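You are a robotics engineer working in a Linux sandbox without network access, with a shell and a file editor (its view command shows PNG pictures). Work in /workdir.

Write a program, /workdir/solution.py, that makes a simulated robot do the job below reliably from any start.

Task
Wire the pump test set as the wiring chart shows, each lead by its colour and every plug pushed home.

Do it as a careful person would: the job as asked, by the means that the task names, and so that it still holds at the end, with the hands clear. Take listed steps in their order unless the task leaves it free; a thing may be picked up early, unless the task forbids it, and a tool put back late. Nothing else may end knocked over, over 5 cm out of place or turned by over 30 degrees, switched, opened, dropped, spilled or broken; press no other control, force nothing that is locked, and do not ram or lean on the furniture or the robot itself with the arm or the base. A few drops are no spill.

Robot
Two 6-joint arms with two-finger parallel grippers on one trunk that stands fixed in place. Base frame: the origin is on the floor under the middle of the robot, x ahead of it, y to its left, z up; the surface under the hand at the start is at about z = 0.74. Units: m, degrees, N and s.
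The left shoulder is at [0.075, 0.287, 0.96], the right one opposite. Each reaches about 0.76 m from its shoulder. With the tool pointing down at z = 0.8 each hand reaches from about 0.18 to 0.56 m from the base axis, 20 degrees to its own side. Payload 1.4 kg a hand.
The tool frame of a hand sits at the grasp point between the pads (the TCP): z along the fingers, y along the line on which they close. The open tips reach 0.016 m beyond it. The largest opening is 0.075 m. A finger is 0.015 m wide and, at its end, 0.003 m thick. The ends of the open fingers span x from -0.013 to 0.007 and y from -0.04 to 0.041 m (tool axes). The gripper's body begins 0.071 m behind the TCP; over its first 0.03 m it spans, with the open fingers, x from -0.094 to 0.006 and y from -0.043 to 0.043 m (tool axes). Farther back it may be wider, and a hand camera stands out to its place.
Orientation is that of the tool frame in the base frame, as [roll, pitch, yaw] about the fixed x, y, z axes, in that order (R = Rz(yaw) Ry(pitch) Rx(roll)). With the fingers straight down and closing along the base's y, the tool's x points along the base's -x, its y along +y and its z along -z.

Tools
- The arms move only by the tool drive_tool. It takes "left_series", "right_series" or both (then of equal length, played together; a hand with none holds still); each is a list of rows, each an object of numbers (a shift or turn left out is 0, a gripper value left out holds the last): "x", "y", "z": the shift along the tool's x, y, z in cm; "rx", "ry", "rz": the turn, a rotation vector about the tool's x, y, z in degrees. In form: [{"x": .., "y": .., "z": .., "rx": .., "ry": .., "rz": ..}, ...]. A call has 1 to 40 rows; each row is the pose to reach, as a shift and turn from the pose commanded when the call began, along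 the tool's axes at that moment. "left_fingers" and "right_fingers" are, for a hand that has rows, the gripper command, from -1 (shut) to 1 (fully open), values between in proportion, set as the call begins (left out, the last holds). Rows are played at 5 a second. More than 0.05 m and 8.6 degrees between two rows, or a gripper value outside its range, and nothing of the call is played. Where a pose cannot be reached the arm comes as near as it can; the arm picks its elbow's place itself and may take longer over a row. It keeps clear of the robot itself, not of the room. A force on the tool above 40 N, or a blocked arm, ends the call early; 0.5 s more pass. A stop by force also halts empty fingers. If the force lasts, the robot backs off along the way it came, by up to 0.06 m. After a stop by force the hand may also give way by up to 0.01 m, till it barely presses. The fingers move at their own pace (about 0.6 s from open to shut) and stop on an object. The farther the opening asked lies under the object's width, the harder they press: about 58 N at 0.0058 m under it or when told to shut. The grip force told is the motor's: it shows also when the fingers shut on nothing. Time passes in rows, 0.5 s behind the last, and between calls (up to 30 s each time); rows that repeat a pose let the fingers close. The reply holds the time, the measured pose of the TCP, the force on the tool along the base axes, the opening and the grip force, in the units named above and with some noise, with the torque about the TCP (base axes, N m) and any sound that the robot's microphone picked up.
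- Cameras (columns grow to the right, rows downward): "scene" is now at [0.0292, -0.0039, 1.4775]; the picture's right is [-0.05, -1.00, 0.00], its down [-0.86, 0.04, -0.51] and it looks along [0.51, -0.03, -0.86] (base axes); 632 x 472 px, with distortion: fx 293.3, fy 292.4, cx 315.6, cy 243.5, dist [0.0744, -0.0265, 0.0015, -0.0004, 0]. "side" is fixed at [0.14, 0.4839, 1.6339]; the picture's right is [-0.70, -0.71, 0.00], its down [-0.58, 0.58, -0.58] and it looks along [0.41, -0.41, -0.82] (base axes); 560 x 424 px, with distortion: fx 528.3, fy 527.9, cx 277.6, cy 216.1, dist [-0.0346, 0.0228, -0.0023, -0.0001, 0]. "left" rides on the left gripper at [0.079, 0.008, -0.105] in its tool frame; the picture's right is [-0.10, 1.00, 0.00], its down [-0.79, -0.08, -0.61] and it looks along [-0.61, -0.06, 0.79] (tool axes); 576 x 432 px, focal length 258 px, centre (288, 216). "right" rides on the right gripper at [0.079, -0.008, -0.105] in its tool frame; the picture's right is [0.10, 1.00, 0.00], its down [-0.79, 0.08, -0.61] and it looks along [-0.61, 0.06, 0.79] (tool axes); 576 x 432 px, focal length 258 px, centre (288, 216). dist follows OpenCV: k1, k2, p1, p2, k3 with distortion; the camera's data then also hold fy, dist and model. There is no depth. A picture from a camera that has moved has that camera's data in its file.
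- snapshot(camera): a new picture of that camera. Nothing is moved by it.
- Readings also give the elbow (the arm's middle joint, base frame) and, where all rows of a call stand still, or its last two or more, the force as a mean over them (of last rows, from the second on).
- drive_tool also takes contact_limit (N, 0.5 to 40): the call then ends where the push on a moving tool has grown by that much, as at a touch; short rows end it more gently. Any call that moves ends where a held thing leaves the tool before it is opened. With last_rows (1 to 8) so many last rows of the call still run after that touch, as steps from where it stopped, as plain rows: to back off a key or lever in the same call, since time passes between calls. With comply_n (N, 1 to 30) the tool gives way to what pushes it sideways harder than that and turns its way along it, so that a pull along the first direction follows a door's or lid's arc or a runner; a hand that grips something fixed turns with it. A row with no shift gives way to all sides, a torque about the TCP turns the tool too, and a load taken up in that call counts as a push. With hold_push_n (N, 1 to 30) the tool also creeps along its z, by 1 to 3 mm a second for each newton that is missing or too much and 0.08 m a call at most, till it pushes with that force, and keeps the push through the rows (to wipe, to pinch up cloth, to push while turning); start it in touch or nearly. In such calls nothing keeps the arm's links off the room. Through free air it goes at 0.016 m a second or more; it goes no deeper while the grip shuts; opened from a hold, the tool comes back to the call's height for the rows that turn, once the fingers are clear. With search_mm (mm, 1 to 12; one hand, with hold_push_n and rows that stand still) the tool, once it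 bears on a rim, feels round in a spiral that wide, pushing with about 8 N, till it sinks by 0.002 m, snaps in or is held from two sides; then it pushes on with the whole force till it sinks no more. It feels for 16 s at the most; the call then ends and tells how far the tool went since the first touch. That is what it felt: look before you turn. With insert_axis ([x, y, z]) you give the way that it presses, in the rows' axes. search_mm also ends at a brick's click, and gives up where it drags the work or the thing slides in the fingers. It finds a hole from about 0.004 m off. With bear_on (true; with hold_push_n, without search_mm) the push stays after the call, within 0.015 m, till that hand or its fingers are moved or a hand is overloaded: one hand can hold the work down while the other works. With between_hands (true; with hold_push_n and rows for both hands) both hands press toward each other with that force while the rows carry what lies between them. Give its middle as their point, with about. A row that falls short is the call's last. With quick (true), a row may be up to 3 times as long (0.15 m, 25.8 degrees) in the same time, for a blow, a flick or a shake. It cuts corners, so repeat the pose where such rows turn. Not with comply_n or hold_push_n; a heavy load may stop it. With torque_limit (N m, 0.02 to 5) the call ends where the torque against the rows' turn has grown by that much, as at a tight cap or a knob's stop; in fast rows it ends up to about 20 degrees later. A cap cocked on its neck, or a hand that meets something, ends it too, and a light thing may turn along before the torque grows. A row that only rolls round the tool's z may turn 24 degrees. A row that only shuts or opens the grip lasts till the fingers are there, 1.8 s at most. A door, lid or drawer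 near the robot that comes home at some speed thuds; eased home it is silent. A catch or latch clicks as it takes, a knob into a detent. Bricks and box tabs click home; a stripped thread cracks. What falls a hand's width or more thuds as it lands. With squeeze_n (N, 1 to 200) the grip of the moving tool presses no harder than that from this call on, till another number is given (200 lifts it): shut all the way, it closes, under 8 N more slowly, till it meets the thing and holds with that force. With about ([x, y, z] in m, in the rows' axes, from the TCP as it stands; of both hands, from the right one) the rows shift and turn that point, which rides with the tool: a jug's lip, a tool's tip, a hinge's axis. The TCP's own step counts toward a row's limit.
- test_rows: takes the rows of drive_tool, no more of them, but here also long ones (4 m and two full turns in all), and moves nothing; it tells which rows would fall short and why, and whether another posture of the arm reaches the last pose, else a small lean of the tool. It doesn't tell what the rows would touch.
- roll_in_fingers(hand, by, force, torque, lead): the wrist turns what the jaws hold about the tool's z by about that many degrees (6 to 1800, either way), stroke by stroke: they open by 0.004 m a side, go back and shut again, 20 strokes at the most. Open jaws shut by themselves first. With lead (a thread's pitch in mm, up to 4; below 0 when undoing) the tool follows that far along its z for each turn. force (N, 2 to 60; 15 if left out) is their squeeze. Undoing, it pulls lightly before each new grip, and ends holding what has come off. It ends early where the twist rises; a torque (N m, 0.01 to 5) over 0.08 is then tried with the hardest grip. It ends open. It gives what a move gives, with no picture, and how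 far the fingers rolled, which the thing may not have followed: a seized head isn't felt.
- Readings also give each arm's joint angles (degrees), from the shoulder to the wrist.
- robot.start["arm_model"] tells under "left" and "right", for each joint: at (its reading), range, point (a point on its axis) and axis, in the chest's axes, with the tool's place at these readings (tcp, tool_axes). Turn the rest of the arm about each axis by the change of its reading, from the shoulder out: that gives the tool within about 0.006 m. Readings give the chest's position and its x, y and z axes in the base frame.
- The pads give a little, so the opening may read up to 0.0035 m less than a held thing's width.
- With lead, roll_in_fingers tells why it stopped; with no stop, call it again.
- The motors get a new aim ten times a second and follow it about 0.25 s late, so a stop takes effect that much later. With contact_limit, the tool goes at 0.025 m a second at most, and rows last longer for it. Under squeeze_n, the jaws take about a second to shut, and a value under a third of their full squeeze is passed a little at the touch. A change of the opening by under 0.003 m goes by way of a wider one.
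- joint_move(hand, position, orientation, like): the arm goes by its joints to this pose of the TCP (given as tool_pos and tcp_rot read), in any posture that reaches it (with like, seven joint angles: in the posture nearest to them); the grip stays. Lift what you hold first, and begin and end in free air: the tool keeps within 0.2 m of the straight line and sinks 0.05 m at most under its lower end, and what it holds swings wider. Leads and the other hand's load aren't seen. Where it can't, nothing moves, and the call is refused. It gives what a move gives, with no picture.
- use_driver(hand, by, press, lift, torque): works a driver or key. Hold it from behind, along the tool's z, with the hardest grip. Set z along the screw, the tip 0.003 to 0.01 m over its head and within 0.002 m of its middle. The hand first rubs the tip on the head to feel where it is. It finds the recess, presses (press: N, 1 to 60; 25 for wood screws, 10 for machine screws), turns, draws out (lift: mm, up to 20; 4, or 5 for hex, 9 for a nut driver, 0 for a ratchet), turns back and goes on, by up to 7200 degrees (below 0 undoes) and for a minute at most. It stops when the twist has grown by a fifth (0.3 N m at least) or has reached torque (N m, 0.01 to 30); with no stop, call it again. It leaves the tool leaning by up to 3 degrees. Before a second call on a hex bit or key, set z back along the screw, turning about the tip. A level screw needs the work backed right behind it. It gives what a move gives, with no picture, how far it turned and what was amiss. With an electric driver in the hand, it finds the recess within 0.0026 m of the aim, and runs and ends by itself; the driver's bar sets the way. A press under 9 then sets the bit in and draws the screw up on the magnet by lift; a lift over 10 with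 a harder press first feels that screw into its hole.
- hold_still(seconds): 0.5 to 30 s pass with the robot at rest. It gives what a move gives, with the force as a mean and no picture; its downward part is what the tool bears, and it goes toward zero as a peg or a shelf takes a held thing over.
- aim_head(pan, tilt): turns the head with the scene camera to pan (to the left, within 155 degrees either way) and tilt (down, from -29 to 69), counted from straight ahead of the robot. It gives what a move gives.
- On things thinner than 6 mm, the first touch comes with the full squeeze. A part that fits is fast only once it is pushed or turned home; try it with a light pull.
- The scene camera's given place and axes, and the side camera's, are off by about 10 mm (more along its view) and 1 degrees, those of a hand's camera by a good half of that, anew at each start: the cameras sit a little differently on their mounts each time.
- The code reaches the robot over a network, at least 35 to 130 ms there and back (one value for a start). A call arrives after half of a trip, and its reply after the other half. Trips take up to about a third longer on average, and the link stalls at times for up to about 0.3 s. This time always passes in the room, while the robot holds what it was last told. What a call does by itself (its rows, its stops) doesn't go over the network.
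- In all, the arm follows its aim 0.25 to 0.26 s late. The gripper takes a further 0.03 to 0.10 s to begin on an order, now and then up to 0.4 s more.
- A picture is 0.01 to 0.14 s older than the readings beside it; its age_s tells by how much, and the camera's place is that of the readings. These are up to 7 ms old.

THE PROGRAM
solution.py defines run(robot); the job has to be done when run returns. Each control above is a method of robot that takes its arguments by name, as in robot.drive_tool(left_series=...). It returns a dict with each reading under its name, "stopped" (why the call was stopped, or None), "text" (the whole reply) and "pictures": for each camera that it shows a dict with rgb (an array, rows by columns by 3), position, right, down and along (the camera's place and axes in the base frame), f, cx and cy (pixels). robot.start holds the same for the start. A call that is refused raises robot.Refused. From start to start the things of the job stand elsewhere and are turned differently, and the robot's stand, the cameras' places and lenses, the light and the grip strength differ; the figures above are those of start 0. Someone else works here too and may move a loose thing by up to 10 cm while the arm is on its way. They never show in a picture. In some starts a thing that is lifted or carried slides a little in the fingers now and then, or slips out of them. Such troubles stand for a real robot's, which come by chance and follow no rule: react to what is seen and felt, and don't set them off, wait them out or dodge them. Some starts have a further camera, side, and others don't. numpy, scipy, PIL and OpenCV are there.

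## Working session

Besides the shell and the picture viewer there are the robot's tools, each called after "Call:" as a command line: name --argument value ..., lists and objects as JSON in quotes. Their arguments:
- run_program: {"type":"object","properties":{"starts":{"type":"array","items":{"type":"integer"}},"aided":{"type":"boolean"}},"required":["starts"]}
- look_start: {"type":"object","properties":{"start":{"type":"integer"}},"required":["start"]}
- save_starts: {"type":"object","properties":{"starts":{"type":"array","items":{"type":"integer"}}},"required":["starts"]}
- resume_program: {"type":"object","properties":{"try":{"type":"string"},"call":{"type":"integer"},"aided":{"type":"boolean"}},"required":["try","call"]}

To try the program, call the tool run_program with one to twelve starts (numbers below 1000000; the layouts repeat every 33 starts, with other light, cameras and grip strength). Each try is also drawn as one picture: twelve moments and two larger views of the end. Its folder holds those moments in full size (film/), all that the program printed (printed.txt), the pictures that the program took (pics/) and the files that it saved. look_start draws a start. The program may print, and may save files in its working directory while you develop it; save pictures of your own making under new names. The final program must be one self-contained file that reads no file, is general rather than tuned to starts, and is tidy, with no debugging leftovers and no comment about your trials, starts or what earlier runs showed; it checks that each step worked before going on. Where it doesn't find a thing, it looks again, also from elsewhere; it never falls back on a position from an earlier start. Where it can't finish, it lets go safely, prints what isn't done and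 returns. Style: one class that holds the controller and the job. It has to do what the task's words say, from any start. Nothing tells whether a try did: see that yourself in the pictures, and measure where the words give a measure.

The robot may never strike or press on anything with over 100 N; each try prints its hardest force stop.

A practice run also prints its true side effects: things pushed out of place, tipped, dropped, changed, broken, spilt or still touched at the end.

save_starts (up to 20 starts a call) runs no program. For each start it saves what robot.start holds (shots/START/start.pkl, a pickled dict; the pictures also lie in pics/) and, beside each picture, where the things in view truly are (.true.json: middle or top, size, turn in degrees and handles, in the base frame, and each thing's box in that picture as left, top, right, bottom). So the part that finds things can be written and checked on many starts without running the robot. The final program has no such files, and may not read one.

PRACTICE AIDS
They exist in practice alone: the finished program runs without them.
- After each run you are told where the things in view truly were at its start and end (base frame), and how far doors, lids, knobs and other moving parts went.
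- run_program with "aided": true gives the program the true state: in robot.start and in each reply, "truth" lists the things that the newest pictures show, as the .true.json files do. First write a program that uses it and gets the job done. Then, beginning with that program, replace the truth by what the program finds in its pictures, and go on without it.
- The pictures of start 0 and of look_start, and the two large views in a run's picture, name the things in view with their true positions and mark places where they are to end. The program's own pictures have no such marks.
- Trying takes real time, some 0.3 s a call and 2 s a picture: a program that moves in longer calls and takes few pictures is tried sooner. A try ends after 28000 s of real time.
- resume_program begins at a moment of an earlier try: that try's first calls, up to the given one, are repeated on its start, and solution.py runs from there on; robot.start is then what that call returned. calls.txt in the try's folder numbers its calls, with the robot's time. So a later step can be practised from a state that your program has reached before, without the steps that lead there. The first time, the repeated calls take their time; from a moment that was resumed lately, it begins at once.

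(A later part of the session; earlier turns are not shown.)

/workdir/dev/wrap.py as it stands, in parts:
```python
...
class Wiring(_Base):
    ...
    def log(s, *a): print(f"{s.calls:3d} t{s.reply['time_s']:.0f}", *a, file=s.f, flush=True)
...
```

Call:
run_program --starts '[73,85,230,231,256,207,214,200,253,205,246,245]' --aided true

```text
start 73: the program ran to its end; ended at 1109 s after 822 calls; force stops 0; side effects: none; picture: runs/039_start73/film.png
truly, at the start (base frame, m): blue patch lead middle [0.276, -0.064, 0.743]; blue plug middle [0.344, 0.145, 0.746], turned -36.0 degrees; blue plug middle [0.299, -0.284, 0.746], turned -163.0 degrees; red patch lead middle [0.318, -0.003, 0.743]; red plug middle [0.309, 0.225, 0.746], turned 3.0 degrees; red plug middle [0.33, -0.231, 0.746], turned 2.0 degrees; yellow patch lead middle [0.406, -0.148, 0.743]; yellow plug middle [0.378, 0.076, 0.746], turned 15.0 degrees; yellow plug middle [0.42, -0.374, 0.746], turned 6.0 degrees; black patch lead middle [0.384, 0.01, 0.743]; black plug middle [0.367, 0.237, 0.746], turned 6.0 degrees; black plug middle [0.41, -0.215, 0.746], turned 11.0 degrees; brown patch lead middle [0.466, 0.039, 0.743]; brown plug middle [0.474, 0.267, 0.746], turned -2.0 degrees; brown plug middle [0.459, -0.189, 0.746], turned -2.0 degrees
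truly, at the end (base frame, m): blue patch lead middle [0.383, -0.134, 0.765]; blue plug middle [0.498, -0.04, 0.785], turned -90.0 degrees; blue plug middle [0.498, -0.218, 0.785], turned 92.0 degrees; red patch lead middle [0.385, 0.189, 0.766]; red plug middle [0.498, 0.291, 0.785], turned -91.0 degrees; red plug middle [0.498, 0.1, 0.785], turned 92.0 degrees; yellow patch lead middle [0.384, -0.176, 0.764]; yellow plug middle [0.498, -0.08, 0.785], turned -90.0 degrees; yellow plug middle [0.498, -0.26, 0.785], turned 90.0 degrees; black patch lead middle [0.385, 0.15, 0.765]; black plug middle [0.498, 0.249, 0.785], turned -90.0 degrees; black plug middle [0.498, 0.06, 0.785], turned -91.0 degrees; brown patch lead middle [0.409, -0.153, 0.77]; brown plug middle [0.498, 0.0, 0.785], turned -90.0 degrees; brown plug middle [0.498, -0.302, 0.785], turned 91.0 degrees; torn diaphragm middle [0.34, 0.59, 0.749], turned -20.0 degrees
All five leads are plugged in as the chart shows.
calls 821 done 10 cpu 103

start 85: the program ran to its end; ended at 964 s after 771 calls; force stops 0; side effects: none; picture: runs/039_start85/film.png
truly, at the start (base frame, m): blue patch lead middle [0.302, -0.011, 0.743]; blue plug middle [0.309, 0.217, 0.746], turned -2.0 degrees; blue plug middle [0.295, -0.239, 0.746], turned -2.0 degrees; red patch lead middle [0.349, 0.027, 0.743]; red plug middle [0.361, 0.254, 0.746], turned -3.0 degrees; red plug middle [0.337, -0.201, 0.746], turned -3.0 degrees; yellow patch lead middle [0.36, -0.136, 0.743]; yellow plug middle [0.384, 0.09, 0.746], turned -6.0 degrees; yellow plug middle [0.336, -0.363, 0.746], turned -6.0 degrees; black patch lead middle [0.461, 0.109, 0.743]; black plug middle [0.448, 0.337, 0.746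], turned 4.0 degrees; black plug middle [0.477, -0.118, 0.747], turned 6.0 degrees; brown patch lead middle [0.472, -0.06, 0.743]; brown plug middle [0.447, 0.165, 0.747], turned 11.0 degrees; brown plug middle [0.483, -0.288, 0.746], turned 3.0 degrees
truly, at the end (base frame, m): blue patch lead middle [0.383, -0.185, 0.766]; blue plug middle [0.498, -0.09, 0.785], turned -89.0 degrees; blue plug middle [0.498, -0.268, 0.785], turned 90.0 degrees; red patch lead middle [0.385, 0.14, 0.765]; red plug middle [0.498, 0.241, 0.785], turned -88.0 degrees; red plug middle [0.498, 0.05, 0.785], turned 92.0 degrees; yellow patch lead middle [0.384, -0.224, 0.764]; yellow plug middle [0.498, -0.13, 0.785], turned -90.0 degrees; yellow plug middle [0.498, -0.31, 0.785], turned 90.0 degrees; black patch lead middle [0.385, 0.099, 0.764]; black plug middle [0.498, 0.199, 0.785], turned -90.0 degrees; black plug middle [0.498, 0.01, 0.785], turned 91.0 degrees; brown patch lead middle [0.409, -0.203, 0.77]; brown plug middle [0.498, -0.05, 0.785], turned -90.0 degrees; brown plug middle [0.498, -0.352, 0.785], turned 91.0 degrees; torn diaphragm middle [0.34, 0.54, 0.749], turned -20.0 degrees
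All five leads are plugged in as the chart shows.
calls 770 done 10 cpu 81

start 230: the program ran to its end; ended at 869 s after 705 calls; force stops 0; side effects: none; picture: runs/039_start230/film.png
truly, at the start (base frame, m): blue patch lead middle [0.291, -0.072, 0.743]; blue plug middle [0.295, 0.156, 0.746], turned -1.0 degrees; blue plug middle [0.287, -0.3, 0.746], turned -1.0 degrees; red patch lead middle [0.327, 0.06, 0.743]; red plug middle [0.323, 0.288, 0.746], turned 1.0 degrees; red plug middle [0.332, -0.168, 0.746], turned 1.0 degrees; yellow patch lead middle [0.374, -0.057, 0.743]; yellow plug middle [0.385, 0.171, 0.746], turned -3.0 degrees; yellow plug middle [0.363, -0.285, 0.746], turned -3.0 degrees; black patch lead middle [0.432, 0.113, 0.743]; black plug middle [0.47, 0.338, 0.746], turned -10.0 degrees; black plug middle [0.394, -0.112, 0.746], turned -10.0 degrees; brown patch lead middle [0.438, -0.098, 0.743]; brown plug middle [0.449, 0.13, 0.746], turned -3.0 degrees; brown plug middle [0.428, -0.325, 0.746], turned -3.0 degrees
truly, at the end (base frame, m): blue patch lead middle [0.383, -0.134, 0.765]; blue plug middle [0.498, -0.04, 0.785], turned -90.0 degrees; blue plug middle [0.498, -0.218, 0.785], turned 90.0 degrees; red patch lead middle [0.385, 0.19, 0.765]; red plug middle [0.498, 0.291, 0.785], turned -88.0 degrees; red plug middle [0.498, 0.1, 0.785], turned 91.0 degrees; yellow patch lead middle [0.384, -0.175, 0.765]; yellow plug middle [0.498, -0.08, 0.785], turned -91.0 degrees; yellow plug middle [0.498, -0.26, 0.785], turned 89.0 degrees; black patch lead middle [0.385, 0.149, 0.764]; black plug middle [0.498, 0.249, 0.785], turned -90.0 degrees; black plug middle [0.498, 0.06, 0.785],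 turned 90.0 degrees; brown patch lead middle [0.409, -0.153, 0.77]; brown plug middle [0.498, 0.0, 0.785], turned -90.0 degrees; brown plug middle [0.498, -0.302, 0.785], turned 89.0 degrees; torn diaphragm middle [0.34, 0.59, 0.749], turned -20.0 degrees
All five leads are plugged in as the chart shows.
calls 704 done 10 cpu 67

start 231: the program ran to its end; ended at 927 s after 741 calls; force stops 0; side effects: none; picture: runs/039_start231/film.png
truly, at the start (base frame, m): blue patch lead middle [0.295, -0.019, 0.743]; blue plug middle [0.296, 0.209, 0.746], turned 0.0 degrees; blue plug middle [0.295, -0.247, 0.746], turned 0.0 degrees; red patch lead middle [0.35, 0.039, 0.743]; red plug middle [0.356, 0.267, 0.746], turned -1.0 degrees; red plug middle [0.344, -0.189, 0.746], turned -1.0 degrees; yellow patch lead middle [0.371, -0.074, 0.743]; yellow plug middle [0.375, 0.153, 0.746], turned -1.0 degrees; yellow plug middle [0.367, -0.302, 0.746], turned -1.0 degrees; black patch lead middle [0.407, 0.067, 0.743]; black plug middle [0.42, 0.295, 0.746], turned -3.0 degrees; black plug middle [0.394, -0.16, 0.746], turned -3.0 degrees; brown patch lead middle [0.457, -0.117, 0.743]; brown plug middle [0.475, 0.11, 0.746], turned -4.0 degrees; brown plug middle [0.439, -0.344, 0.746], turned -4.0 degrees
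truly, at the end (base frame, m): blue patch lead middle [0.384, -0.135, 0.765]; blue plug middle [0.498, -0.04, 0.785], turned -88.0 degrees; blue plug middle [0.498, -0.218, 0.785], turned 89.0 degrees; red patch lead middle [0.385, 0.19, 0.765]; red plug middle [0.498, 0.291, 0.785], turned -88.0 degrees; red plug middle [0.498, 0.1, 0.785], turned 91.0 degrees; yellow patch lead middle [0.384, -0.175, 0.764]; yellow plug middle [0.498, -0.08, 0.785], turned -90.0 degrees; yellow plug middle [0.498, -0.26, 0.785], turned 89.0 degrees; black patch lead middle [0.385, 0.149, 0.764]; black plug middle [0.498, 0.249, 0.785], turned -91.0 degrees; black plug middle [0.498, 0.06, 0.785], turned 91.0 degrees; brown patch lead middle [0.409, -0.153, 0.769]; brown plug middle [0.498, 0.0, 0.785], turned -89.0 degrees; brown plug middle [0.498, -0.302, 0.785], turned 89.0 degrees; torn diaphragm middle [0.34, 0.59, 0.749], turned -20.0 degrees
All five leads are plugged in as the chart shows.
calls 740 done 10 cpu 62

start 256: the program ran to its end; ended at 949 s after 744 calls; force stops 2, the hardest at 40 N; side effects: none; picture: runs/039_start256/film.png
truly, at the start (base frame, m): blue patch lead middle [0.238, -0.068, 0.743]; blue plug middle [0.239, 0.16, 0.746], turned 0.0 degrees; blue plug middle [0.236, -0.295, 0.746], turned 0.0 degrees; red patch lead middle [0.314, 0.128, 0.743]; red plug middle [0.341, 0.355, 0.746], turned -7.0 degrees; red plug middle [0.288, -0.098, 0.746], turned -7.0 degrees; yellow patch lead middle [0.411, -0.121, 0.744]; yellow plug middle [0.389, 0.102, 0.747], turned 11.0 degrees; yellow plug middle [0.404, -0.348, 0.746], turned -3.0 degrees; black patch lead middle [0.364, 0.05, 0.743]; black plug middle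 [0.373, 0.278, 0.746], turned -2.0 degrees; black plug middle [0.355, -0.178, 0.746], turned -2.0 degrees; brown patch lead middle [0.417, 0.05, 0.743]; brown plug middle [0.43, 0.278, 0.746], turned -3.0 degrees; brown plug middle [0.397, -0.177, 0.746], turned -6.0 degrees
truly, at the end (base frame, m): blue patch lead middle [0.334, -0.137, 0.767]; blue plug middle [0.448, -0.04, 0.785], turned -91.0 degrees; blue plug middle [0.448, -0.218, 0.785], turned 89.0 degrees; red patch lead middle [0.335, 0.19, 0.766]; red plug middle [0.448, 0.291, 0.785], turned -91.0 degrees; red plug middle [0.448, 0.1, 0.785], turned 90.0 degrees; yellow patch lead middle [0.333, -0.168, 0.768]; yellow plug middle [0.448, -0.08, 0.785], turned -90.0 degrees; yellow plug middle [0.448, -0.26, 0.785], turned -90.0 degrees; black patch lead middle [0.335, 0.149, 0.764]; black plug middle [0.448, 0.249, 0.785], turned -90.0 degrees; black plug middle [0.448, 0.06, 0.785], turned 90.0 degrees; brown patch lead middle [0.359, -0.153, 0.77]; brown plug middle [0.448, 0.0, 0.785], turned -89.0 degrees; brown plug middle [0.448, -0.302, 0.785], turned 90.0 degrees; torn diaphragm middle [0.29, 0.59, 0.749], turned -20.0 degrees
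All five leads are plugged in as the chart shows.
calls 743 done 10 cpu 85

start 207: the program ran to its end; ended at 1231 s after 945 calls; force stops 1, the hardest at 40 N; side effects: none; picture: runs/039_start207/film.png
truly, at the start (base frame, m): blue patch lead middle [0.249, -0.161, 0.743]; blue plug middle [0.245, 0.067, 0.746], turned 1.0 degrees; blue plug middle [0.254, -0.389, 0.746], turned 1.0 degrees; red patch lead middle [0.271, -0.01, 0.743]; red plug middle [0.25, 0.216, 0.746], turned 5.0 degrees; red plug middle [0.293, -0.237, 0.746], turned 5.0 degrees; yellow patch lead middle [0.313, -0.118, 0.743]; yellow plug middle [0.322, 0.109, 0.746], turned -2.0 degrees; yellow plug middle [0.305, -0.346, 0.746], turned -2.0 degrees; black patch lead middle [0.364, -0.004, 0.744]; black plug middle [0.344, 0.222, 0.746], turned 0.0 degrees; black plug middle [0.422, -0.223, 0.746], turned 19.0 degrees; brown patch lead middle [0.384, -0.077, 0.743]; brown plug middle [0.384, 0.143, 0.746], turned 13.0 degrees; brown plug middle [0.388, -0.296, 0.746], turned 16.0 degrees
truly, at the end (base frame, m): blue patch lead middle [0.334, -0.234, 0.764]; blue plug middle [0.448, -0.14, 0.785], turned -88.0 degrees; blue plug middle [0.448, -0.318, 0.785], turned 92.0 degrees; red patch lead middle [0.335, 0.09, 0.764]; red plug middle [0.448, 0.191, 0.785], turned -89.0 degrees; red plug middle [0.448, 0.0, 0.785], turned 90.0 degrees; yellow patch lead middle [0.371, -0.223, 0.769]; yellow plug middle [0.448, -0.18, 0.785], turned -91.0 degrees; yellow plug middle [0.448, -0.36, 0.785], turned 89.0 degrees; black patch lead middle [0.383, -0.006, 0.78]; black plug middle [0.448, 0.148, 0.785], turned -88.0 degrees; black plug middle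 [0.447, -0.04, 0.785], turned 91.0 degrees; brown patch lead middle [0.359, -0.256, 0.763]; brown plug middle [0.447, -0.1, 0.785], turned -88.0 degrees; brown plug middle [0.448, -0.402, 0.785], turned 89.0 degrees; torn diaphragm middle [0.29, 0.49, 0.749], turned -20.0 degrees
All five leads are plugged in as the chart shows.
calls 944 done 10 cpu 102

start 214: the program ran to its end; ended at 912 s after 730 calls; force stops 0; side effects: none; picture: runs/039_start214/film.png
truly, at the start (base frame, m): blue patch lead middle [0.311, -0.093, 0.743]; blue plug middle [0.296, 0.134, 0.746], turned 4.0 degrees; blue plug middle [0.326, -0.321, 0.746], turned 4.0 degrees; red patch lead middle [0.322, 0.073, 0.743]; red plug middle [0.315, 0.301, 0.746], turned 2.0 degrees; red plug middle [0.329, -0.154, 0.746], turned 2.0 degrees; yellow patch lead middle [0.433, -0.081, 0.743]; yellow plug middle [0.491, 0.139, 0.746], turned -14.0 degrees; yellow plug middle [0.377, -0.302, 0.746], turned -14.0 degrees; black patch lead middle [0.433, 0.105, 0.743]; black plug middle [0.462, 0.332, 0.746], turned -7.0 degrees; black plug middle [0.403, -0.121, 0.746], turned -8.0 degrees; brown patch lead middle [0.443, -0.04, 0.744]; brown plug middle [0.441, 0.188, 0.747], turned 1.0 degrees; brown plug middle [0.441, -0.268, 0.746], turned -5.0 degrees
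truly, at the end (base frame, m): blue patch lead middle [0.383, -0.135, 0.765]; blue plug middle [0.498, -0.04, 0.785], turned -90.0 degrees; blue plug middle [0.498, -0.218, 0.785], turned 91.0 degrees; red patch lead middle [0.385, 0.19, 0.766]; red plug middle [0.498, 0.291, 0.785], turned -91.0 degrees; red plug middle [0.498, 0.1, 0.785], turned 91.0 degrees; yellow patch lead middle [0.384, -0.176, 0.764]; yellow plug middle [0.498, -0.08, 0.785], turned -89.0 degrees; yellow plug middle [0.498, -0.26, 0.785], turned 90.0 degrees; black patch lead middle [0.385, 0.15, 0.763]; black plug middle [0.498, 0.249, 0.785], turned -88.0 degrees; black plug middle [0.498, 0.06, 0.785], turned 92.0 degrees; brown patch lead middle [0.409, -0.153, 0.77]; brown plug middle [0.498, 0.0, 0.785], turned -90.0 degrees; brown plug middle [0.498, -0.302, 0.785], turned 89.0 degrees; torn diaphragm middle [0.34, 0.59, 0.749], turned -20.0 degrees
All five leads are plugged in as the chart shows.
calls 729 done 10 cpu 81

start 200: the program ran to its end; ended at 789 s after 609 calls; force stops 0; side effects: none; picture: runs/039_start200/film.png
truly, at the start (base frame, m): blue patch lead middle [0.264, -0.164, 0.743]; blue plug middle [0.26, 0.064, 0.746], turned 1.0 degrees; blue plug middle [0.267, -0.392, 0.746], turned 1.0 degrees; red patch lead middle [0.308, 0.084, 0.743]; red plug middle [0.33, 0.31, 0.746], turned -6.0 degrees; red plug middle [0.285, -0.143, 0.746], turned -6.0 degrees; yellow patch lead middle [0.324, -0.108, 0.743]; yellow plug middle [0.332, 0.119, 0.746], turned -2.0 degrees; yellow plug middle [0.317, -0.336, 0.746], turned -2.0 degrees; black patch lead middle [0.409, 0.047, 0.743]; black plug middle [0.427, 0.274, 0.746], turned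 -6.0 degrees; black plug middle [0.424, -0.177, 0.746], turned 10.0 degrees; brown patch lead middle [0.386, -0.073, 0.744]; brown plug middle [0.408, 0.153, 0.746], turned -9.0 degrees; brown plug middle [0.402, -0.298, 0.746], turned 13.0 degrees
truly, at the end (base frame, m): blue patch lead middle [0.333, -0.184, 0.766]; blue plug middle [0.448, -0.09, 0.785], turned -90.0 degrees; blue plug middle [0.448, -0.268, 0.785], turned 89.0 degrees; red patch lead middle [0.335, 0.139, 0.765]; red plug middle [0.448, 0.241, 0.785], turned -87.0 degrees; red plug middle [0.448, 0.05, 0.785], turned 90.0 degrees; yellow patch lead middle [0.334, -0.226, 0.764]; yellow plug middle [0.447, -0.13, 0.785], turned -89.0 degrees; yellow plug middle [0.448, -0.31, 0.785], turned 89.0 degrees; black patch lead middle [0.335, 0.099, 0.764]; black plug middle [0.448, 0.199, 0.785], turned -90.0 degrees; black plug middle [0.448, 0.01, 0.785], turned 91.0 degrees; brown patch lead middle [0.359, -0.203, 0.77]; brown plug middle [0.448, -0.05, 0.785], turned -89.0 degrees; brown plug middle [0.448, -0.352, 0.785], turned 90.0 degrees; torn diaphragm middle [0.29, 0.54, 0.749], turned -20.0 degrees
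All five leads are plugged in as the chart shows.
calls 608 done 10 cpu 60

start 253: the program ran to its end; ended at 707 s after 580 calls; force stops 0; side effects: none; picture: runs/039_start253/film.png
truly, at the start (base frame, m): blue patch lead middle [0.253, 0.009, 0.743]; blue plug middle [0.258, 0.237, 0.746], turned -1.0 degrees; blue plug middle [0.249, -0.219, 0.746], turned -1.0 degrees; red patch lead middle [0.276, 0.107, 0.743]; red plug middle [0.272, 0.335, 0.746], turned 1.0 degrees; red plug middle [0.279, -0.121, 0.746], turned 1.0 degrees; yellow patch lead middle [0.341, -0.086, 0.743]; yellow plug middle [0.322, 0.141, 0.746], turned 5.0 degrees; yellow plug middle [0.361, -0.313, 0.746], turned 5.0 degrees; black patch lead middle [0.409, 0.116, 0.743]; black plug middle [0.386, 0.343, 0.746], turned 6.0 degrees; black plug middle [0.432, -0.111, 0.746], turned 6.0 degrees; brown patch lead middle [0.394, -0.029, 0.743]; brown plug middle [0.386, 0.199, 0.746], turned 2.0 degrees; brown plug middle [0.401, -0.257, 0.746], turned 2.0 degrees; wiring chart middle [0.68, -0.012, 0.873], turned -87.0 degrees
truly, at the end (base frame, m): blue patch lead middle [0.333, -0.134, 0.765]; blue plug middle [0.448, -0.04, 0.785], turned -91.0 degrees; blue plug middle [0.448, -0.218, 0.785], turned 91.0 degrees; red patch lead middle [0.335, 0.19, 0.765]; red plug middle [0.448, 0.291, 0.785], turned -91.0 degrees; red plug middle [0.448, 0.1, 0.785], turned 91.0 degrees; yellow patch lead middle [0.334, -0.176, 0.764]; yellow plug middle [0.448, -0.08, 0.785], turned -90.0 degrees; yellow plug middle [0.448, -0.26, 0.785], turned 91.0 degrees; black patch lead middle [0.335, 0.149, 0.764]; black plug middle [0.448, 0.249, 0.785], turned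 -91.0 degrees; black plug middle [0.448, 0.06, 0.785], turned 90.0 degrees; brown patch lead middle [0.359, -0.153, 0.77]; brown plug middle [0.448, 0.0, 0.785], turned -89.0 degrees; brown plug middle [0.448, -0.302, 0.785], turned 92.0 degrees; torn diaphragm middle [0.29, 0.59, 0.749], turned -20.0 degrees
All five leads are plugged in as the chart shows.
calls 579 done 10 cpu 60

start 205: the program ran to its end; ended at 1043 s after 819 calls; force stops 0; side effects: none; picture: runs/039_start205/film.png
truly, at the start (base frame, m): blue patch lead middle [0.276, -0.064, 0.743]; blue plug middle [0.344, 0.145, 0.746], turned -36.0 degrees; blue plug middle [0.299, -0.284, 0.746], turned -163.0 degrees; red patch lead middle [0.318, -0.003, 0.743]; red plug middle [0.309, 0.225, 0.746], turned 3.0 degrees; red plug middle [0.33, -0.231, 0.746], turned 2.0 degrees; yellow patch lead middle [0.406, -0.148, 0.743]; yellow plug middle [0.378, 0.076, 0.746], turned 15.0 degrees; yellow plug middle [0.42, -0.374, 0.746], turned 6.0 degrees; black patch lead middle [0.384, 0.01, 0.743]; black plug middle [0.367, 0.237, 0.746], turned 6.0 degrees; black plug middle [0.41, -0.215, 0.746], turned 11.0 degrees; brown patch lead middle [0.466, 0.039, 0.743]; brown plug middle [0.474, 0.267, 0.746], turned -2.0 degrees; brown plug middle [0.459, -0.189, 0.746], turned -2.0 degrees
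truly, at the end (base frame, m): blue patch lead middle [0.383, -0.133, 0.767]; blue plug middle [0.498, -0.04, 0.785], turned -90.0 degrees; blue plug middle [0.498, -0.218, 0.785], turned -89.0 degrees; red patch lead middle [0.385, 0.189, 0.764]; red plug middle [0.498, 0.291, 0.785], turned -87.0 degrees; red plug middle [0.498, 0.1, 0.785], turned 90.0 degrees; yellow patch lead middle [0.384, -0.176, 0.764]; yellow plug middle [0.498, -0.08, 0.785], turned -89.0 degrees; yellow plug middle [0.498, -0.26, 0.785], turned 91.0 degrees; black patch lead middle [0.385, 0.149, 0.764]; black plug middle [0.498, 0.249, 0.785], turned -91.0 degrees; black plug middle [0.498, 0.06, 0.785], turned 92.0 degrees; brown patch lead middle [0.409, -0.153, 0.77]; brown plug middle [0.498, 0.0, 0.785], turned -90.0 degrees; brown plug middle [0.498, -0.302, 0.785], turned 92.0 degrees; torn diaphragm middle [0.34, 0.59, 0.749], turned -20.0 degrees
All five leads are plugged in as the chart shows.
calls 818 done 10 cpu 84

start 246: the program ran to its end; ended at 795 s after 602 calls; force stops 0; side effects: none; picture: runs/039_start246/film.png
truly, at the start (base frame, m): blue patch lead middle [0.303, -0.146, 0.743]; blue plug middle [0.291, 0.082, 0.746], turned 3.0 degrees; blue plug middle [0.316, -0.373, 0.746], turned 3.0 degrees; red patch lead middle [0.324, 0.099, 0.743]; red plug middle [0.306, 0.326, 0.746], turned 5.0 degrees; red plug middle [0.342, -0.129, 0.746], turned 5.0 degrees; yellow patch lead middle [0.366, 0.01, 0.743]; yellow plug middle [0.365, 0.238, 0.746], turned 0.0 degrees; yellow plug middle [0.368, -0.218, 0.746], turned 0.0 degrees; black patch lead middle [0.388, 0.097, 0.743]; black plug middle [0.375, 0.324, 0.746], turned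 3.0 degrees; black plug middle [0.4, -0.131, 0.746], turned 3.0 degrees; brown patch lead middle [0.467, 0.045, 0.743]; brown plug middle [0.467, 0.273, 0.746], turned 0.0 degrees; brown plug middle [0.467, -0.183, 0.746], turned 0.0 degrees
truly, at the end (base frame, m): blue patch lead middle [0.383, -0.134, 0.765]; blue plug middle [0.498, -0.04, 0.785], turned -89.0 degrees; blue plug middle [0.498, -0.218, 0.785], turned 94.0 degrees; red patch lead middle [0.385, 0.19, 0.764]; red plug middle [0.498, 0.291, 0.785], turned -87.0 degrees; red plug middle [0.498, 0.1, 0.785], turned 92.0 degrees; yellow patch lead middle [0.384, -0.175, 0.764]; yellow plug middle [0.498, -0.08, 0.785], turned -88.0 degrees; yellow plug middle [0.498, -0.26, 0.785], turned 89.0 degrees; black patch lead middle [0.385, 0.149, 0.764]; black plug middle [0.498, 0.249, 0.785], turned -88.0 degrees; black plug middle [0.498, 0.06, 0.785], turned 90.0 degrees; brown patch lead middle [0.409, -0.153, 0.77]; brown plug middle [0.498, 0.0, 0.785], turned -89.0 degrees; brown plug middle [0.498, -0.302, 0.785], turned 92.0 degrees; torn diaphragm middle [0.34, 0.59, 0.749], turned -20.0 degrees
All five leads are plugged in as the chart shows.
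calls 601 done 10 cpu 60

start 245: the program ran to its end; ended at 760 s after 604 calls; force stops 0; side effects: none; picture: runs/039_start245/film.png
truly, at the start (base frame, m): blue patch lead middle [0.312, -0.104, 0.743]; blue plug middle [0.314, 0.123, 0.746], turned 0.0 degrees; blue plug middle [0.314, -0.331, 0.746], turned 2.0 degrees; red patch lead middle [0.327, 0.038, 0.744]; red plug middle [0.322, 0.266, 0.746], turned -180.0 degrees; red plug middle [0.35, -0.188, 0.746], turned 8.0 degrees; yellow patch lead middle [0.369, -0.052, 0.743]; yellow plug middle [0.371, 0.176, 0.746], turned 0.0 degrees; yellow plug middle [0.367, -0.28, 0.746], turned 0.0 degrees; black patch lead middle [0.452, 0.065, 0.743]; black plug middle [0.44, 0.293, 0.746], turned 3.0 degrees; black plug middle [0.465, -0.163, 0.746], turned 3.0 degrees; brown patch lead middle [0.429, -0.059, 0.743]; brown plug middle [0.435, 0.169, 0.746], turned -2.0 degrees; brown plug middle [0.422, -0.287, 0.746], turned -2.0 degrees
truly, at the end (base frame, m): blue patch lead middle [0.383, -0.135, 0.766]; blue plug middle [0.498, -0.04, 0.785], turned -91.0 degrees; blue plug middle [0.498, -0.218, 0.785], turned 89.0 degrees; red patch lead middle [0.386, 0.188, 0.765]; red plug middle [0.498, 0.291, 0.785], turned -88.0 degrees; red plug middle [0.498, 0.1, 0.785], turned 90.0 degrees; yellow patch lead middle [0.384, -0.175, 0.764]; yellow plug middle [0.498, -0.08, 0.785], turned -90.0 degrees; yellow plug middle [0.498, -0.26, 0.785], turned 92.0 degrees; black patch lead middle [0.385, 0.149, 0.764]; black plug middle [0.498, 0.249, 0.785], turned -91.0 degrees; black plug middle [0.498, 0.06, 0.785], turned 92.0 degrees; brown patch lead middle [0.409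, -0.153, 0.769]; brown plug middle [0.498, 0.0, 0.785], turned -90.0 degrees; brown plug middle [0.498, -0.302, 0.785], turned 92.0 degrees; torn diaphragm middle [0.34, 0.59, 0.749], turned -20.0 degrees
All five leads are plugged in as the chart shows.
calls 603 done 10 cpu 60
```

```bash
cd /workdir; mv old/src_035 old/src_039; python3 dev/feel.py runs/039_* | head -3; grep -h ">> Set" runs/039_*/log.txt | sed 's/.*Setback: //; s/red\|black\|brown\|blue\|yellow/X/; s/left\|right/H/g; s/row [0-9]*//' | cut -c1-110 | sort | uniq -c; python3 - <<'EOF'
import glob,re
for run in sorted(glob.glob('runs/039_*')):
    L=open(run+'/log.txt').read().split('\n')
    for i,l in enumerate(L):
        if 'JOB' in l: col=l.split("'")[1]
        if ' see ' in l:
            w=l.split(); c=L[i+1].split()[3] if 'inspect' in L[i+1] else col
            if w[-1]!=c and w[-2]!='0.00': print(run,c,l[:140],'|',L[i+1][:60])
EOF
grep  "JOB\|>>\|survey\|HOLD\|RELEASE\|RESEAT\|!! st" runs/039_start207/log.txt | cut -c1-200 | sed 's/ p-\?0.0//; s/turn=0 //; s/tilt=37 //; s/lean=0 //; s/roll=0 //'; python3 dev/drag.py runs/039_start207
```

```text
{-8: '0/1', -7: '0/1', -5: '1/4', -4: '3/3', -3: '25/29', -2: '35/39', -1: '27/33', 0: '4/6', 1: '2/5', 3: '0/2', 4: '0/1', 6: '0/2'}
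{-3: '1/1', -2: '9/12', -1: '22/27', 0: '41/49', 1: '16/20', 2: '6/11', 3: '2/6'}
{1: '89/101', 2: '4/10', 3: '2/5', 4: '0/3', 5: '0/3', 6: '2/3', 7: '0/1'}
      2 the ARRAY panel was not recognised.
      1 the H hand met something (stopped in  (H hand): the arm was blocked; the commanded pose is now the measuX one)
      1 the H hand met something (stopped in  (H hand): the held thing H the tool; the commanded pose is now the measu
      6 the H hand was held back.
      1 the X plug did not go into its socket.
      7 the X plug is not as planned
      1 the X plug slipped out of the fingers.
      2 the fingers did not close on the X plug alone.
runs/039_start205 brown 448 t594      see 448 [456.5 51.9 747.0 y87.1 p-3.3] in tool [-20.8  -0.7  31.8] 0.25 0.42 yellow | 448 t594      landed [-3.8  1.1  3.9] shift [-0.1 -0.8] tips
runs/039_start205 brown 457 t601      see 457 [456.3 50.7 748.2 y86.1 p-1.3] in tool [-16.    3.   26.7] 0.24 0.45 yellow | 457 t601      landed [ 2.3 -2.7  4.1] shift [-1.7  1.3] tips
runs/039_start207 black 423 t580      see 423 [344.5 -99.1 749.4 y-94.0 p-0.6] in tool [-19.    0.7  26.4] 0.25 0.47 yellow | 423 t580      landed [-4.3  0.4  2.4] shift [ 0.2 -0.3] tips
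runs/039_start207 black 431 t587      see 431 [345.1 -101.2 748.9 y-91.1 p0.4] in tool [-16.4  -0.2  25.3] 0.25 0.42 yellow | 431 t587      landed [1.1 0.9 2.5] shift [-0.6 -0.8] tips 0.
runs/039_start207 yellow 520 t705      see 520 [332.6 -86.7 741.1 y61.5 p-1.8] in tool [ 27.2 -27.4  79.6] 0.31 0.02 brown | 522 t706      see 522 [309.4 -110.8 741.4 y64.6 p-2.2] in to
runs/039_start207 yellow 522 t706      see 522 [309.4 -110.8 741.4 y64.6 p-2.2] in tool [47.8 -3.  35. ] 0.32 0.01 brown | 523 t708   >> Setback: the yellow plug is not as planned
runs/039_start256 yellow 201 t262      see 201 [400.7 -375.8 745.4 y-99.3 p2.4] in tool [  2.6 -13.2  96.7] 0.32 0.41 brown | 203 t263      see 203 [403.5 -377.5 740.0 y-100.6 p2.6] in t
runs/039_start256 yellow 203 t263      see 203 [403.5 -377.5 740.0 y-100.6 p2.6] in tool [ -0.2 -11.7  69.9] 0.32 0.44 brown | 204 t264   >> Setback: the yellow plug is not as planned
runs/039_start256 yellow 395 t513      see 395 [429.0 -624.6 744.0 y-77.8 p0.8] in tool [12.9 -7.8 86.5] 0.33 0.01 brown | 397 t515      see 397 [428.9 -626.3 742.9 y-78.6 p1.6] in to
runs/039_start256 blue 615 t783      see 615 [212.1 36.0 746.9 y70.4 p1.2] in tool [ 2.3 22.3 90.5] 0.20 0.01 black | 617 t785      see 617 [213.6 44.9 754.2 y85.8 p4.2] in tool 
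runs/039_start256 blue 617 t785      see 617 [213.6 44.9 754.2 y85.8 p4.2] in tool [-13.7  21.   63.1] 0.27 0.09 black | 618 t786   >> Setback: the blue plug is not as planned
runs/039_start73 brown 496 t688      see 496 [456.0 48.6 749.2 y87.5 p-4.4] in tool [-17.9   0.6  28.1] 0.25 0.34 yellow | 496 t688      landed [-2.4 -0.2  1.9] shift [-1.1  0.1] tips
 38 t71 survey 28 black[418 -238 y-71]1.56 black[340 230 y89]1.56 brown[383 -309 y-75]1.62 brown[377 151 y101]1.56 red[243 222 y97]1.70 red[287 -253 y-84]1.63 yellow[297 -361 y-93]1.67 yellow[317 118 
 39 t71 JOB ('blue', 'draw') [243.8 -407.7 745.3 y-90.0] right lay cost=0
 74 t113 survey 5 blue[249 -556 y-89]1.66 blue[234 -75 y90]1.64
 75 t113 JOB ('yellow', 'draw') [296.9 -360.5 745.9 y-93.5] right lay cost=0
102 t150 survey 5 yellow[310 -548 y-89]1.63 yellow[307 -67 y88]1.62
103 t150 JOB ('red', 'draw') [242.5 222.4 748.8 y96.8] left lay turn=180 tilt=10 cost=8
132 t188 survey 5 red[275 -67 y-96]1.59 red[308 413 y90]1.56
133 t188 JOB ('brown', 'draw') [383.3 -309.0 747.3 y-74.6] right lay cost=0
178 t242 survey 5 brown[388 -556 y-89]1.59 brown[372 -74 y89]1.45
179 t242 JOB ('black', 'draw') [339.9 230.2 744.5 y89.4] left lay tilt=10 cost=4
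209 t282 survey 5 black[346 405 y89]1.46 black[384 -76 y-78]1.46
225 t311 survey 16 red[277 -68 y-97]1.54 red[309 414 y91]1.46 brown[381 -446 y91]1.36 brown[383 3 y73]1.36 blue[248 -557 y-90]1.65 blue[235 -74 y90]1.59 yellow[308 -68 y88]1.63 yellow[310 -549 y-89]1.
226 t311 JOB ('brown', 'draw') [381.1 -445.7 742.8 y91.4] right lay turn=180 tilt=10 cost=8
257 t346 HOLD right
273 t376 survey 16 red[277 -68 y-97]1.53 red[310 414 y90]1.45 black[346 212 y84]1.57
274 t376 JOB ('black', 'draw') [346.2 211.6 743.1 y84.3] left lay turn=-15 cost=4
305 t416 survey 5 black[338 -91 y-92]1.41 black[346 392 y90]1.39
305 t416 RELEASE right
315 t434 survey 8 brown[323 -214 y80]1.64 brown[369 -551 y49]1.54
341 t485 survey 26 red[278 -68 y-97]1.53 red[311 415 y90]1.47 blue[248 -557 y-90]1.65 blue[236 -74 y89]1.60 yellow[307 -68 y88]1.62 yellow[311 -551 y-87]1.59 black[336 -84 y-93]1.48 black[346 392 y89]
342 t485 JOB ('brown', 0) [323.1 -215.4 745.2 y80.6] CONT U right direct cost=0
383 t542 survey 9 brown[319 -419 y-13]1.51
384 t542 JOB ('brown', 'last') [318.8 -418.9 748.1 y-13.1] MOTO U right direct cost=0
396 t554   >> Setback: the right hand was held back.
397 t554 JOB ('brown', 'last') [324.6 -417.2 745.3 y-13.4] MOTO U right direct turn=-15 cost=11
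401 t558   >> Setback: the right hand was held back.
402 t558 JOB ('brown', 'last') [329.7 -421.4 741.5 y-12.2] MOTO U right direct turn=15 cost=18
406 t562   >> Setback: the right hand was held back.
407 t562 JOB ('brown', 'last') [324.5 -417.1 745.2 y-14.2] MOTO U right direct cost=26
411 t566   >> Setback: the right hand was held back.
412 t566 JOB ('black', 0) [336.1 -84.1 738.4 y-92.8] CONT P- left direct cost=0
457 t626 survey 3 black[341 312 y68]1.50
458 t626 JOB ('black', 'last') [341.0 311.6 742.7 y68.5] ARRA _ left direct cost=0
488 t664      !! stopped in row 9 (left hand): the arm was blocked; the commanded pose  None [0.4, -0.8, -3.0]
489 t667      !! stopped in row 9 (left hand): the arm was blocked; the commanded pose  snap [-6.4, 4.1, -0.2]
493 t672 JOB ('brown', 'last') [324.1 -417.4 745.7 y-14.0] MOTO U right lay tilt=10 cost=29
516 t698 survey 3 brown[369 -378 y2]1.58
517 t698 JOB ('yellow', 0) [307.2 -68.2 747.1 y87.6] CONT W right direct cost=0
523 t708   >> Setback: the yellow plug is not as planned
529 t719 survey 5 yellow[378 41 y123]1.47 yellow[289 -353 y-95]1.30
530 t719 JOB ('yellow', 'draw') [288.5 -352.7 746.5 y-95.3] right lay cost=1
547 t739   >> Setback: the right hand was held back.
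554 t746 HOLD right
561 t757 survey 7 red[277 -70 y-99]1.53 red[311 415 y90]1.49
561 t757 RELEASE right
569 t770 survey 6 yellow[373 -14 y131]1.60 yellow[342 -357 y-65]1.54
570 t770 JOB ('yellow', 0) [372.7 -13.6 743.2 y131.5] CONT W left lay turn=180 roll=-10 cost=39
617 t828 survey 5 yellow[341 -378 y-54]1.62 yellow[338 -17 y113]1.61
618 t828 JOB ('yellow', 0) [337.5 -17.0 745.9 y113.4] CONT W right direct cost=0
638 t853   >> Setback: the right hand was held back.
655 t875 survey 5 yellow[310 -14 y104]1.59 yellow[347 -376 y-42]1.56
656 t875 JOB ('yellow', 0) [310.5 -13.6 749.4 y104.4] CONT W right direct cost=0
695 t926 survey 3 yellow[344 -374 y-65]1.58
696 t926 JOB ('yellow', 'last') [344.4 -373.8 746.6 y-64.6] MOTO W right direct cost=0
726 t962 JOB ('red', 0) [277.1 -69.6 744.0 y-99.1] CONT P+ left direct cost=0
786 t1034 survey 3 red[302 346 y71]1.52
787 t1034 JOB ('red', 'last') [302.2 346.1 743.6 y71.1] ARRA * left direct cost=0
822 t1079 JOB ('blue', 0) [235.8 -74.0 743.9 y89.1] CONT V right direct cost=0
839 t1099      !! stopped in row 1 (right hand): the force on the tool passed its limit  None [-0.9, -0.7, 0.7]
862 t1128 survey 3 blue[245 -489 y-86]1.66
863 t1128 JOB ('blue', 'last') [244.9 -488.7 741.5 y-85.6] MOTO V right direct cost=0
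900 t1175 JOB ('brown', 'last') [369.0 -377.7 741.7 y1.7] MOTO U right lay tilt=10 lean=8 cost=34
902 t1177   >> Setback: the brown plug is not as planned
903 t1177 JOB ('brown', 'last') [379.2 -394.0 743.7 y26.6] MOTO U right direct turn=-15 cost=37
944 t1231   >> All five leads are plugged in as the chart shows.
039_start207 27 jobs; crossed at start: ['bla/bro']
     brown [-1, 8] by 179:black.draw
     black [-2, -19] by 226:brown.draw
     yellow [3, 16] by 342:brown.0
3
```

View /workdir/runs/039_start207/film.png

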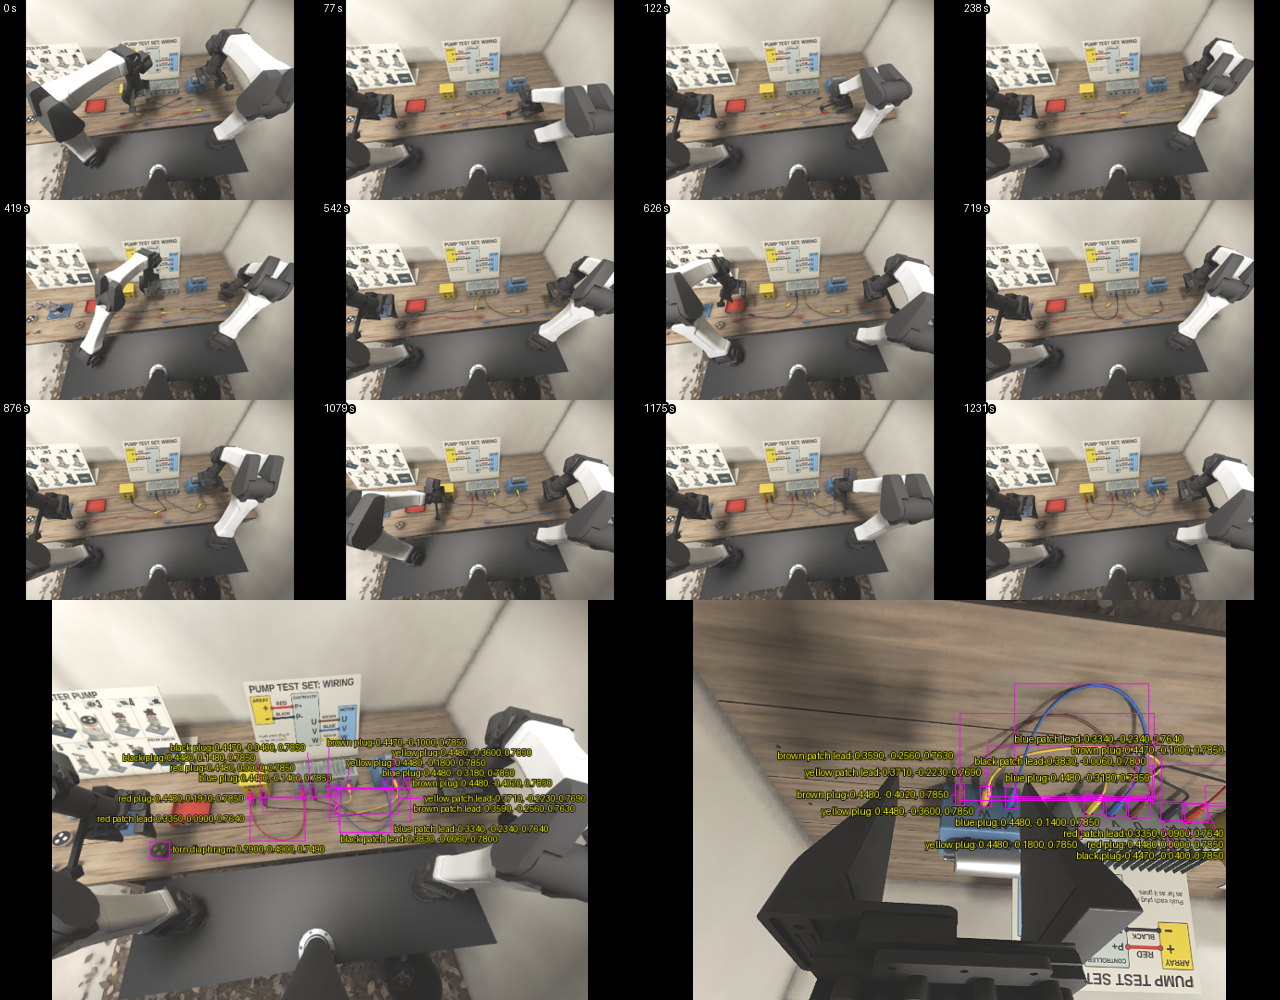

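```bash
cd /workdir && awk '$1>=384 && $1<=411' runs/039_start207/log.txt | cut -c1-260; grep -l "not recognised" runs/039_*/log.txt; grep -B9 "not recognised" runs/039_*/log.txt | cut -c1-190; sed -n 394,398p runs/039_start207/calls.txt | cut -c1-300
```

```text
384 t542 JOB ('brown', 'last') [318.8 -418.9 748.1 y-13.1 p-0.0] MOTO U right direct turn=0 tilt=37 lean=0 roll=0 cost=0
386 t546      text ["right hand out of reach, approached as far as the arm can: row 6 (row 6: the arm would meet the robot's body; short by 0.009 m and 2.0 degrees)"]
387 t546      see 387 [324.7 -417.2 745.3 y-15.1 p1.1] in tool [ 9.3  9.5 92.7] 0.56 0.99 brown
388 t547      text ["right hand out of reach, approached as far as the arm can: row 1 (row 1: the arm would meet the robot's body; short by 0.009 m and 1.0 degrees)"]
389 t548      text ["right hand out of reach, approached as far as the arm can: row 1 (row 1: the arm would meet the robot's body; short by 0.011 m and 1.0 degrees)"]
390 t549      text ["right hand out of reach, approached as far as the arm can: row 1 (row 1: the arm would meet the robot's body; short by 0.01 m and 1.0 degrees)"]
391 t550      text ["right hand out of reach, approached as far as the arm can: row 1 (row 1: the arm would meet the robot's body; short by 0.011 m and 1.0 degrees)"]
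392 t550      text ["right hand out of reach, approached as far as the arm can: row 1 (row 1: the arm would meet the robot's body; short by 0.011 m and 1.0 degrees)"]
393 t551      text ["right hand out of reach, approached as far as the arm can: row 1 (row 1: the arm would meet the robot's body; short by 0.01 m and 1.0 degrees)"]
393 t551      settle 6 53.0 [ 2.1 -2.3  2. ]
394 t551      see 394 [324.6 -417.2 745.6 y-13.4 p0.9] in tool [ 8.3  9.1 91.2] 0.55 1.00 brown
395 t552      text ["right hand out of reach, approached as far as the arm can: row 1 (row 1: the arm would meet the robot's body; short by 0.011 m and 0.0 degrees)"]
396 t554   >> Setback: the right hand was held back.
396 t554   done 1
397 t554 JOB ('brown', 'last') [324.6 -417.2 745.3 y-13.4 p0.0] MOTO U right direct turn=-15 tilt=37 lean=0 roll=0 cost=11
398 t555      text ["right hand out of reach, approached as far as the arm can: row 3 (row 3: the arm would meet the robot's body; short by 0.005 m and 1.0 degrees)"]
399 t555      see 399 [329.7 -421.4 741.6 y-12.2 p0.3] in tool [16.1  4.1 95.7] 0.65 0.97 brown
400 t557      text ["right hand out of reach, approached as far as the arm can: row 1 (row 1: the arm would meet the robot's body; short by 0.012 m and 0.0 degrees)"]
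401 t558   >> Setback: the right hand was held back.
401 t558   done 1
402 t558 JOB ('brown', 'last') [329.7 -421.4 741.5 y-12.2 p0.0] MOTO U right direct turn=15 tilt=37 lean=0 roll=0 cost=18
403 t560      text ["right hand out of reach, approached as far as the arm can: row 5 (row 5: the arm would meet the robot's body; short by 0.011 m and 5.0 degrees)"]
404 t560      see 404 [324.5 -417.1 745.6 y-14.2 p1.4] in tool [22.1 -1.2 90.7] 0.58 0.98 brown
405 t561      text ["right hand out of reach, approached as far as the arm can: row 1 (row 1: the arm would meet the robot's body; short by 0.012 m and 1.0 degrees)"]
406 t562   >> Setback: the right hand was held back.
406 t562   done 1
407 t562 JOB ('brown', 'last') [324.5 -417.1 745.2 y-14.2 p0.0] MOTO U right direct turn=0 tilt=37 lean=0 roll=0 cost=26
408 t564      text ["right hand out of reach, approached as far as the arm can: row 3 (row 3: the arm would meet the robot's body; short by 0.008 m and 1.0 degrees)"]
409 t564      see 409 [324.1 -417.4 746.0 y-14.0 p1.1] in tool [24.1  2.5 92. ] 0.55 0.99 brown
410 t565      text ["right hand out of reach, approached as far as the arm can: row 1 (row 1: the arm would meet the robot's body; short by 0.012 m and 0.0 degrees)"]
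411 t566   >> Setback: the right hand was held back.
411 t566   done 1
runs/039_start230/log.txt
runs/039_start230/log.txt-510 t645 JOB ('red', 'last') [328.7 454.2 741.5 y81.7 p0.0] ARRA * left direct turn=0 tilt=37 lean=0 roll=0 cost=0
runs/039_start230/log.txt-513 t650      see 513 [328.3 458.5 746.3 y82.0 p0.8] in tool [12.3  3.  87. ] 0.71 1.00 red
runs/039_start230/log.txt-515 t652      see 515 [328.3 461.9 745.9 y82.3 p1.9] in tool [-6.1 -1.3 44.9] 0.71 0.99 red
runs/039_start230/log.txt-519 t655      see 519 [327.8 460.2 747.2 y82.1 p-0.1] in tool [-17.9  -1.   25.4] 0.63 0.96 red
runs/039_start230/log.txt-519 t655      landed [ 0.   0.1 -0.7] shift [-0.2 -0.4] tips 0.741 [-1.0, -1.2, 4.8]
runs/039_start230/log.txt-520 t656      gap 0.0114 51.9
runs/039_start230/log.txt-529 t664      see 529 [451.9 302.3 865.8 y2.4 p-0.1] in tool [-17.    0.3  24.4] 0.43 0.00 red
runs/039_start230/log.txt-531 t666      see 531 [428.0 327.1 874.8 y1.6 p-1.3] in tool [-16.2   0.3  24.6] 0.42 0.00 red
runs/039_start230/log.txt-534 t668      see 534 [430.0 270.6 848.3 y0.9 p1.3] in tool [-17.    0.1  24.1] 0.43 0.00 red
runs/039_start230/log.txt:534 t668   >> Setback: the ARRAY panel was not recognised.
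--
runs/039_start230/log.txt-551 t686 JOB ('red', 'last') [367.0 453.7 742.6 y80.6 p0.0] ARRA * left direct turn=0 tilt=37 lean=0 roll=0 cost=0
runs/039_start230/log.txt-554 t692      see 554 [365.5 459.3 745.6 y81.0 p1.2] in tool [10.2  2.9 87.8] 0.68 1.00 red
runs/039_start230/log.txt-556 t694      see 556 [365.3 463.4 744.8 y81.4 p1.8] in tool [-7.8 -1.9 44.4] 0.69 0.99 red
runs/039_start230/log.txt-559 t696      see 559 [365.4 464.4 745.5 y81.3 p2.2] in tool [-18.5   0.3  27.9] 0.61 0.96 red
runs/039_start230/log.txt-559 t696      landed [ 0.3 -1.3  0.1] shift [-0.5  0.7] tips 0.7408 [-1.4, -1.3, 5.4]
runs/039_start230/log.txt-560 t698      gap 0.0116 51.9
runs/039_start230/log.txt-569 t705      see 569 [453.5 302.9 865.2 y1.3 p1.1] in tool [-16.6  -0.5  24.5] 0.45 0.00 red
runs/039_start230/log.txt-571 t707      see 571 [430.6 326.5 876.4 y1.0 p0.5] in tool [-17.1  -0.6  25.1] 0.49 0.00 red
runs/039_start230/log.txt-574 t709      see 574 [429.6 271.4 847.8 y1.3 p-0.9] in tool [-17.   -0.4  26. ] 0.45 0.00 red
runs/039_start230/log.txt:574 t709   >> Setback: the ARRAY panel was not recognised.
394 551.3 s snapshot
395 552.4 s drive_tool
396 553.6 s drive_tool
397 553.9 s snapshot
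398 555.1 s drive_tool
```

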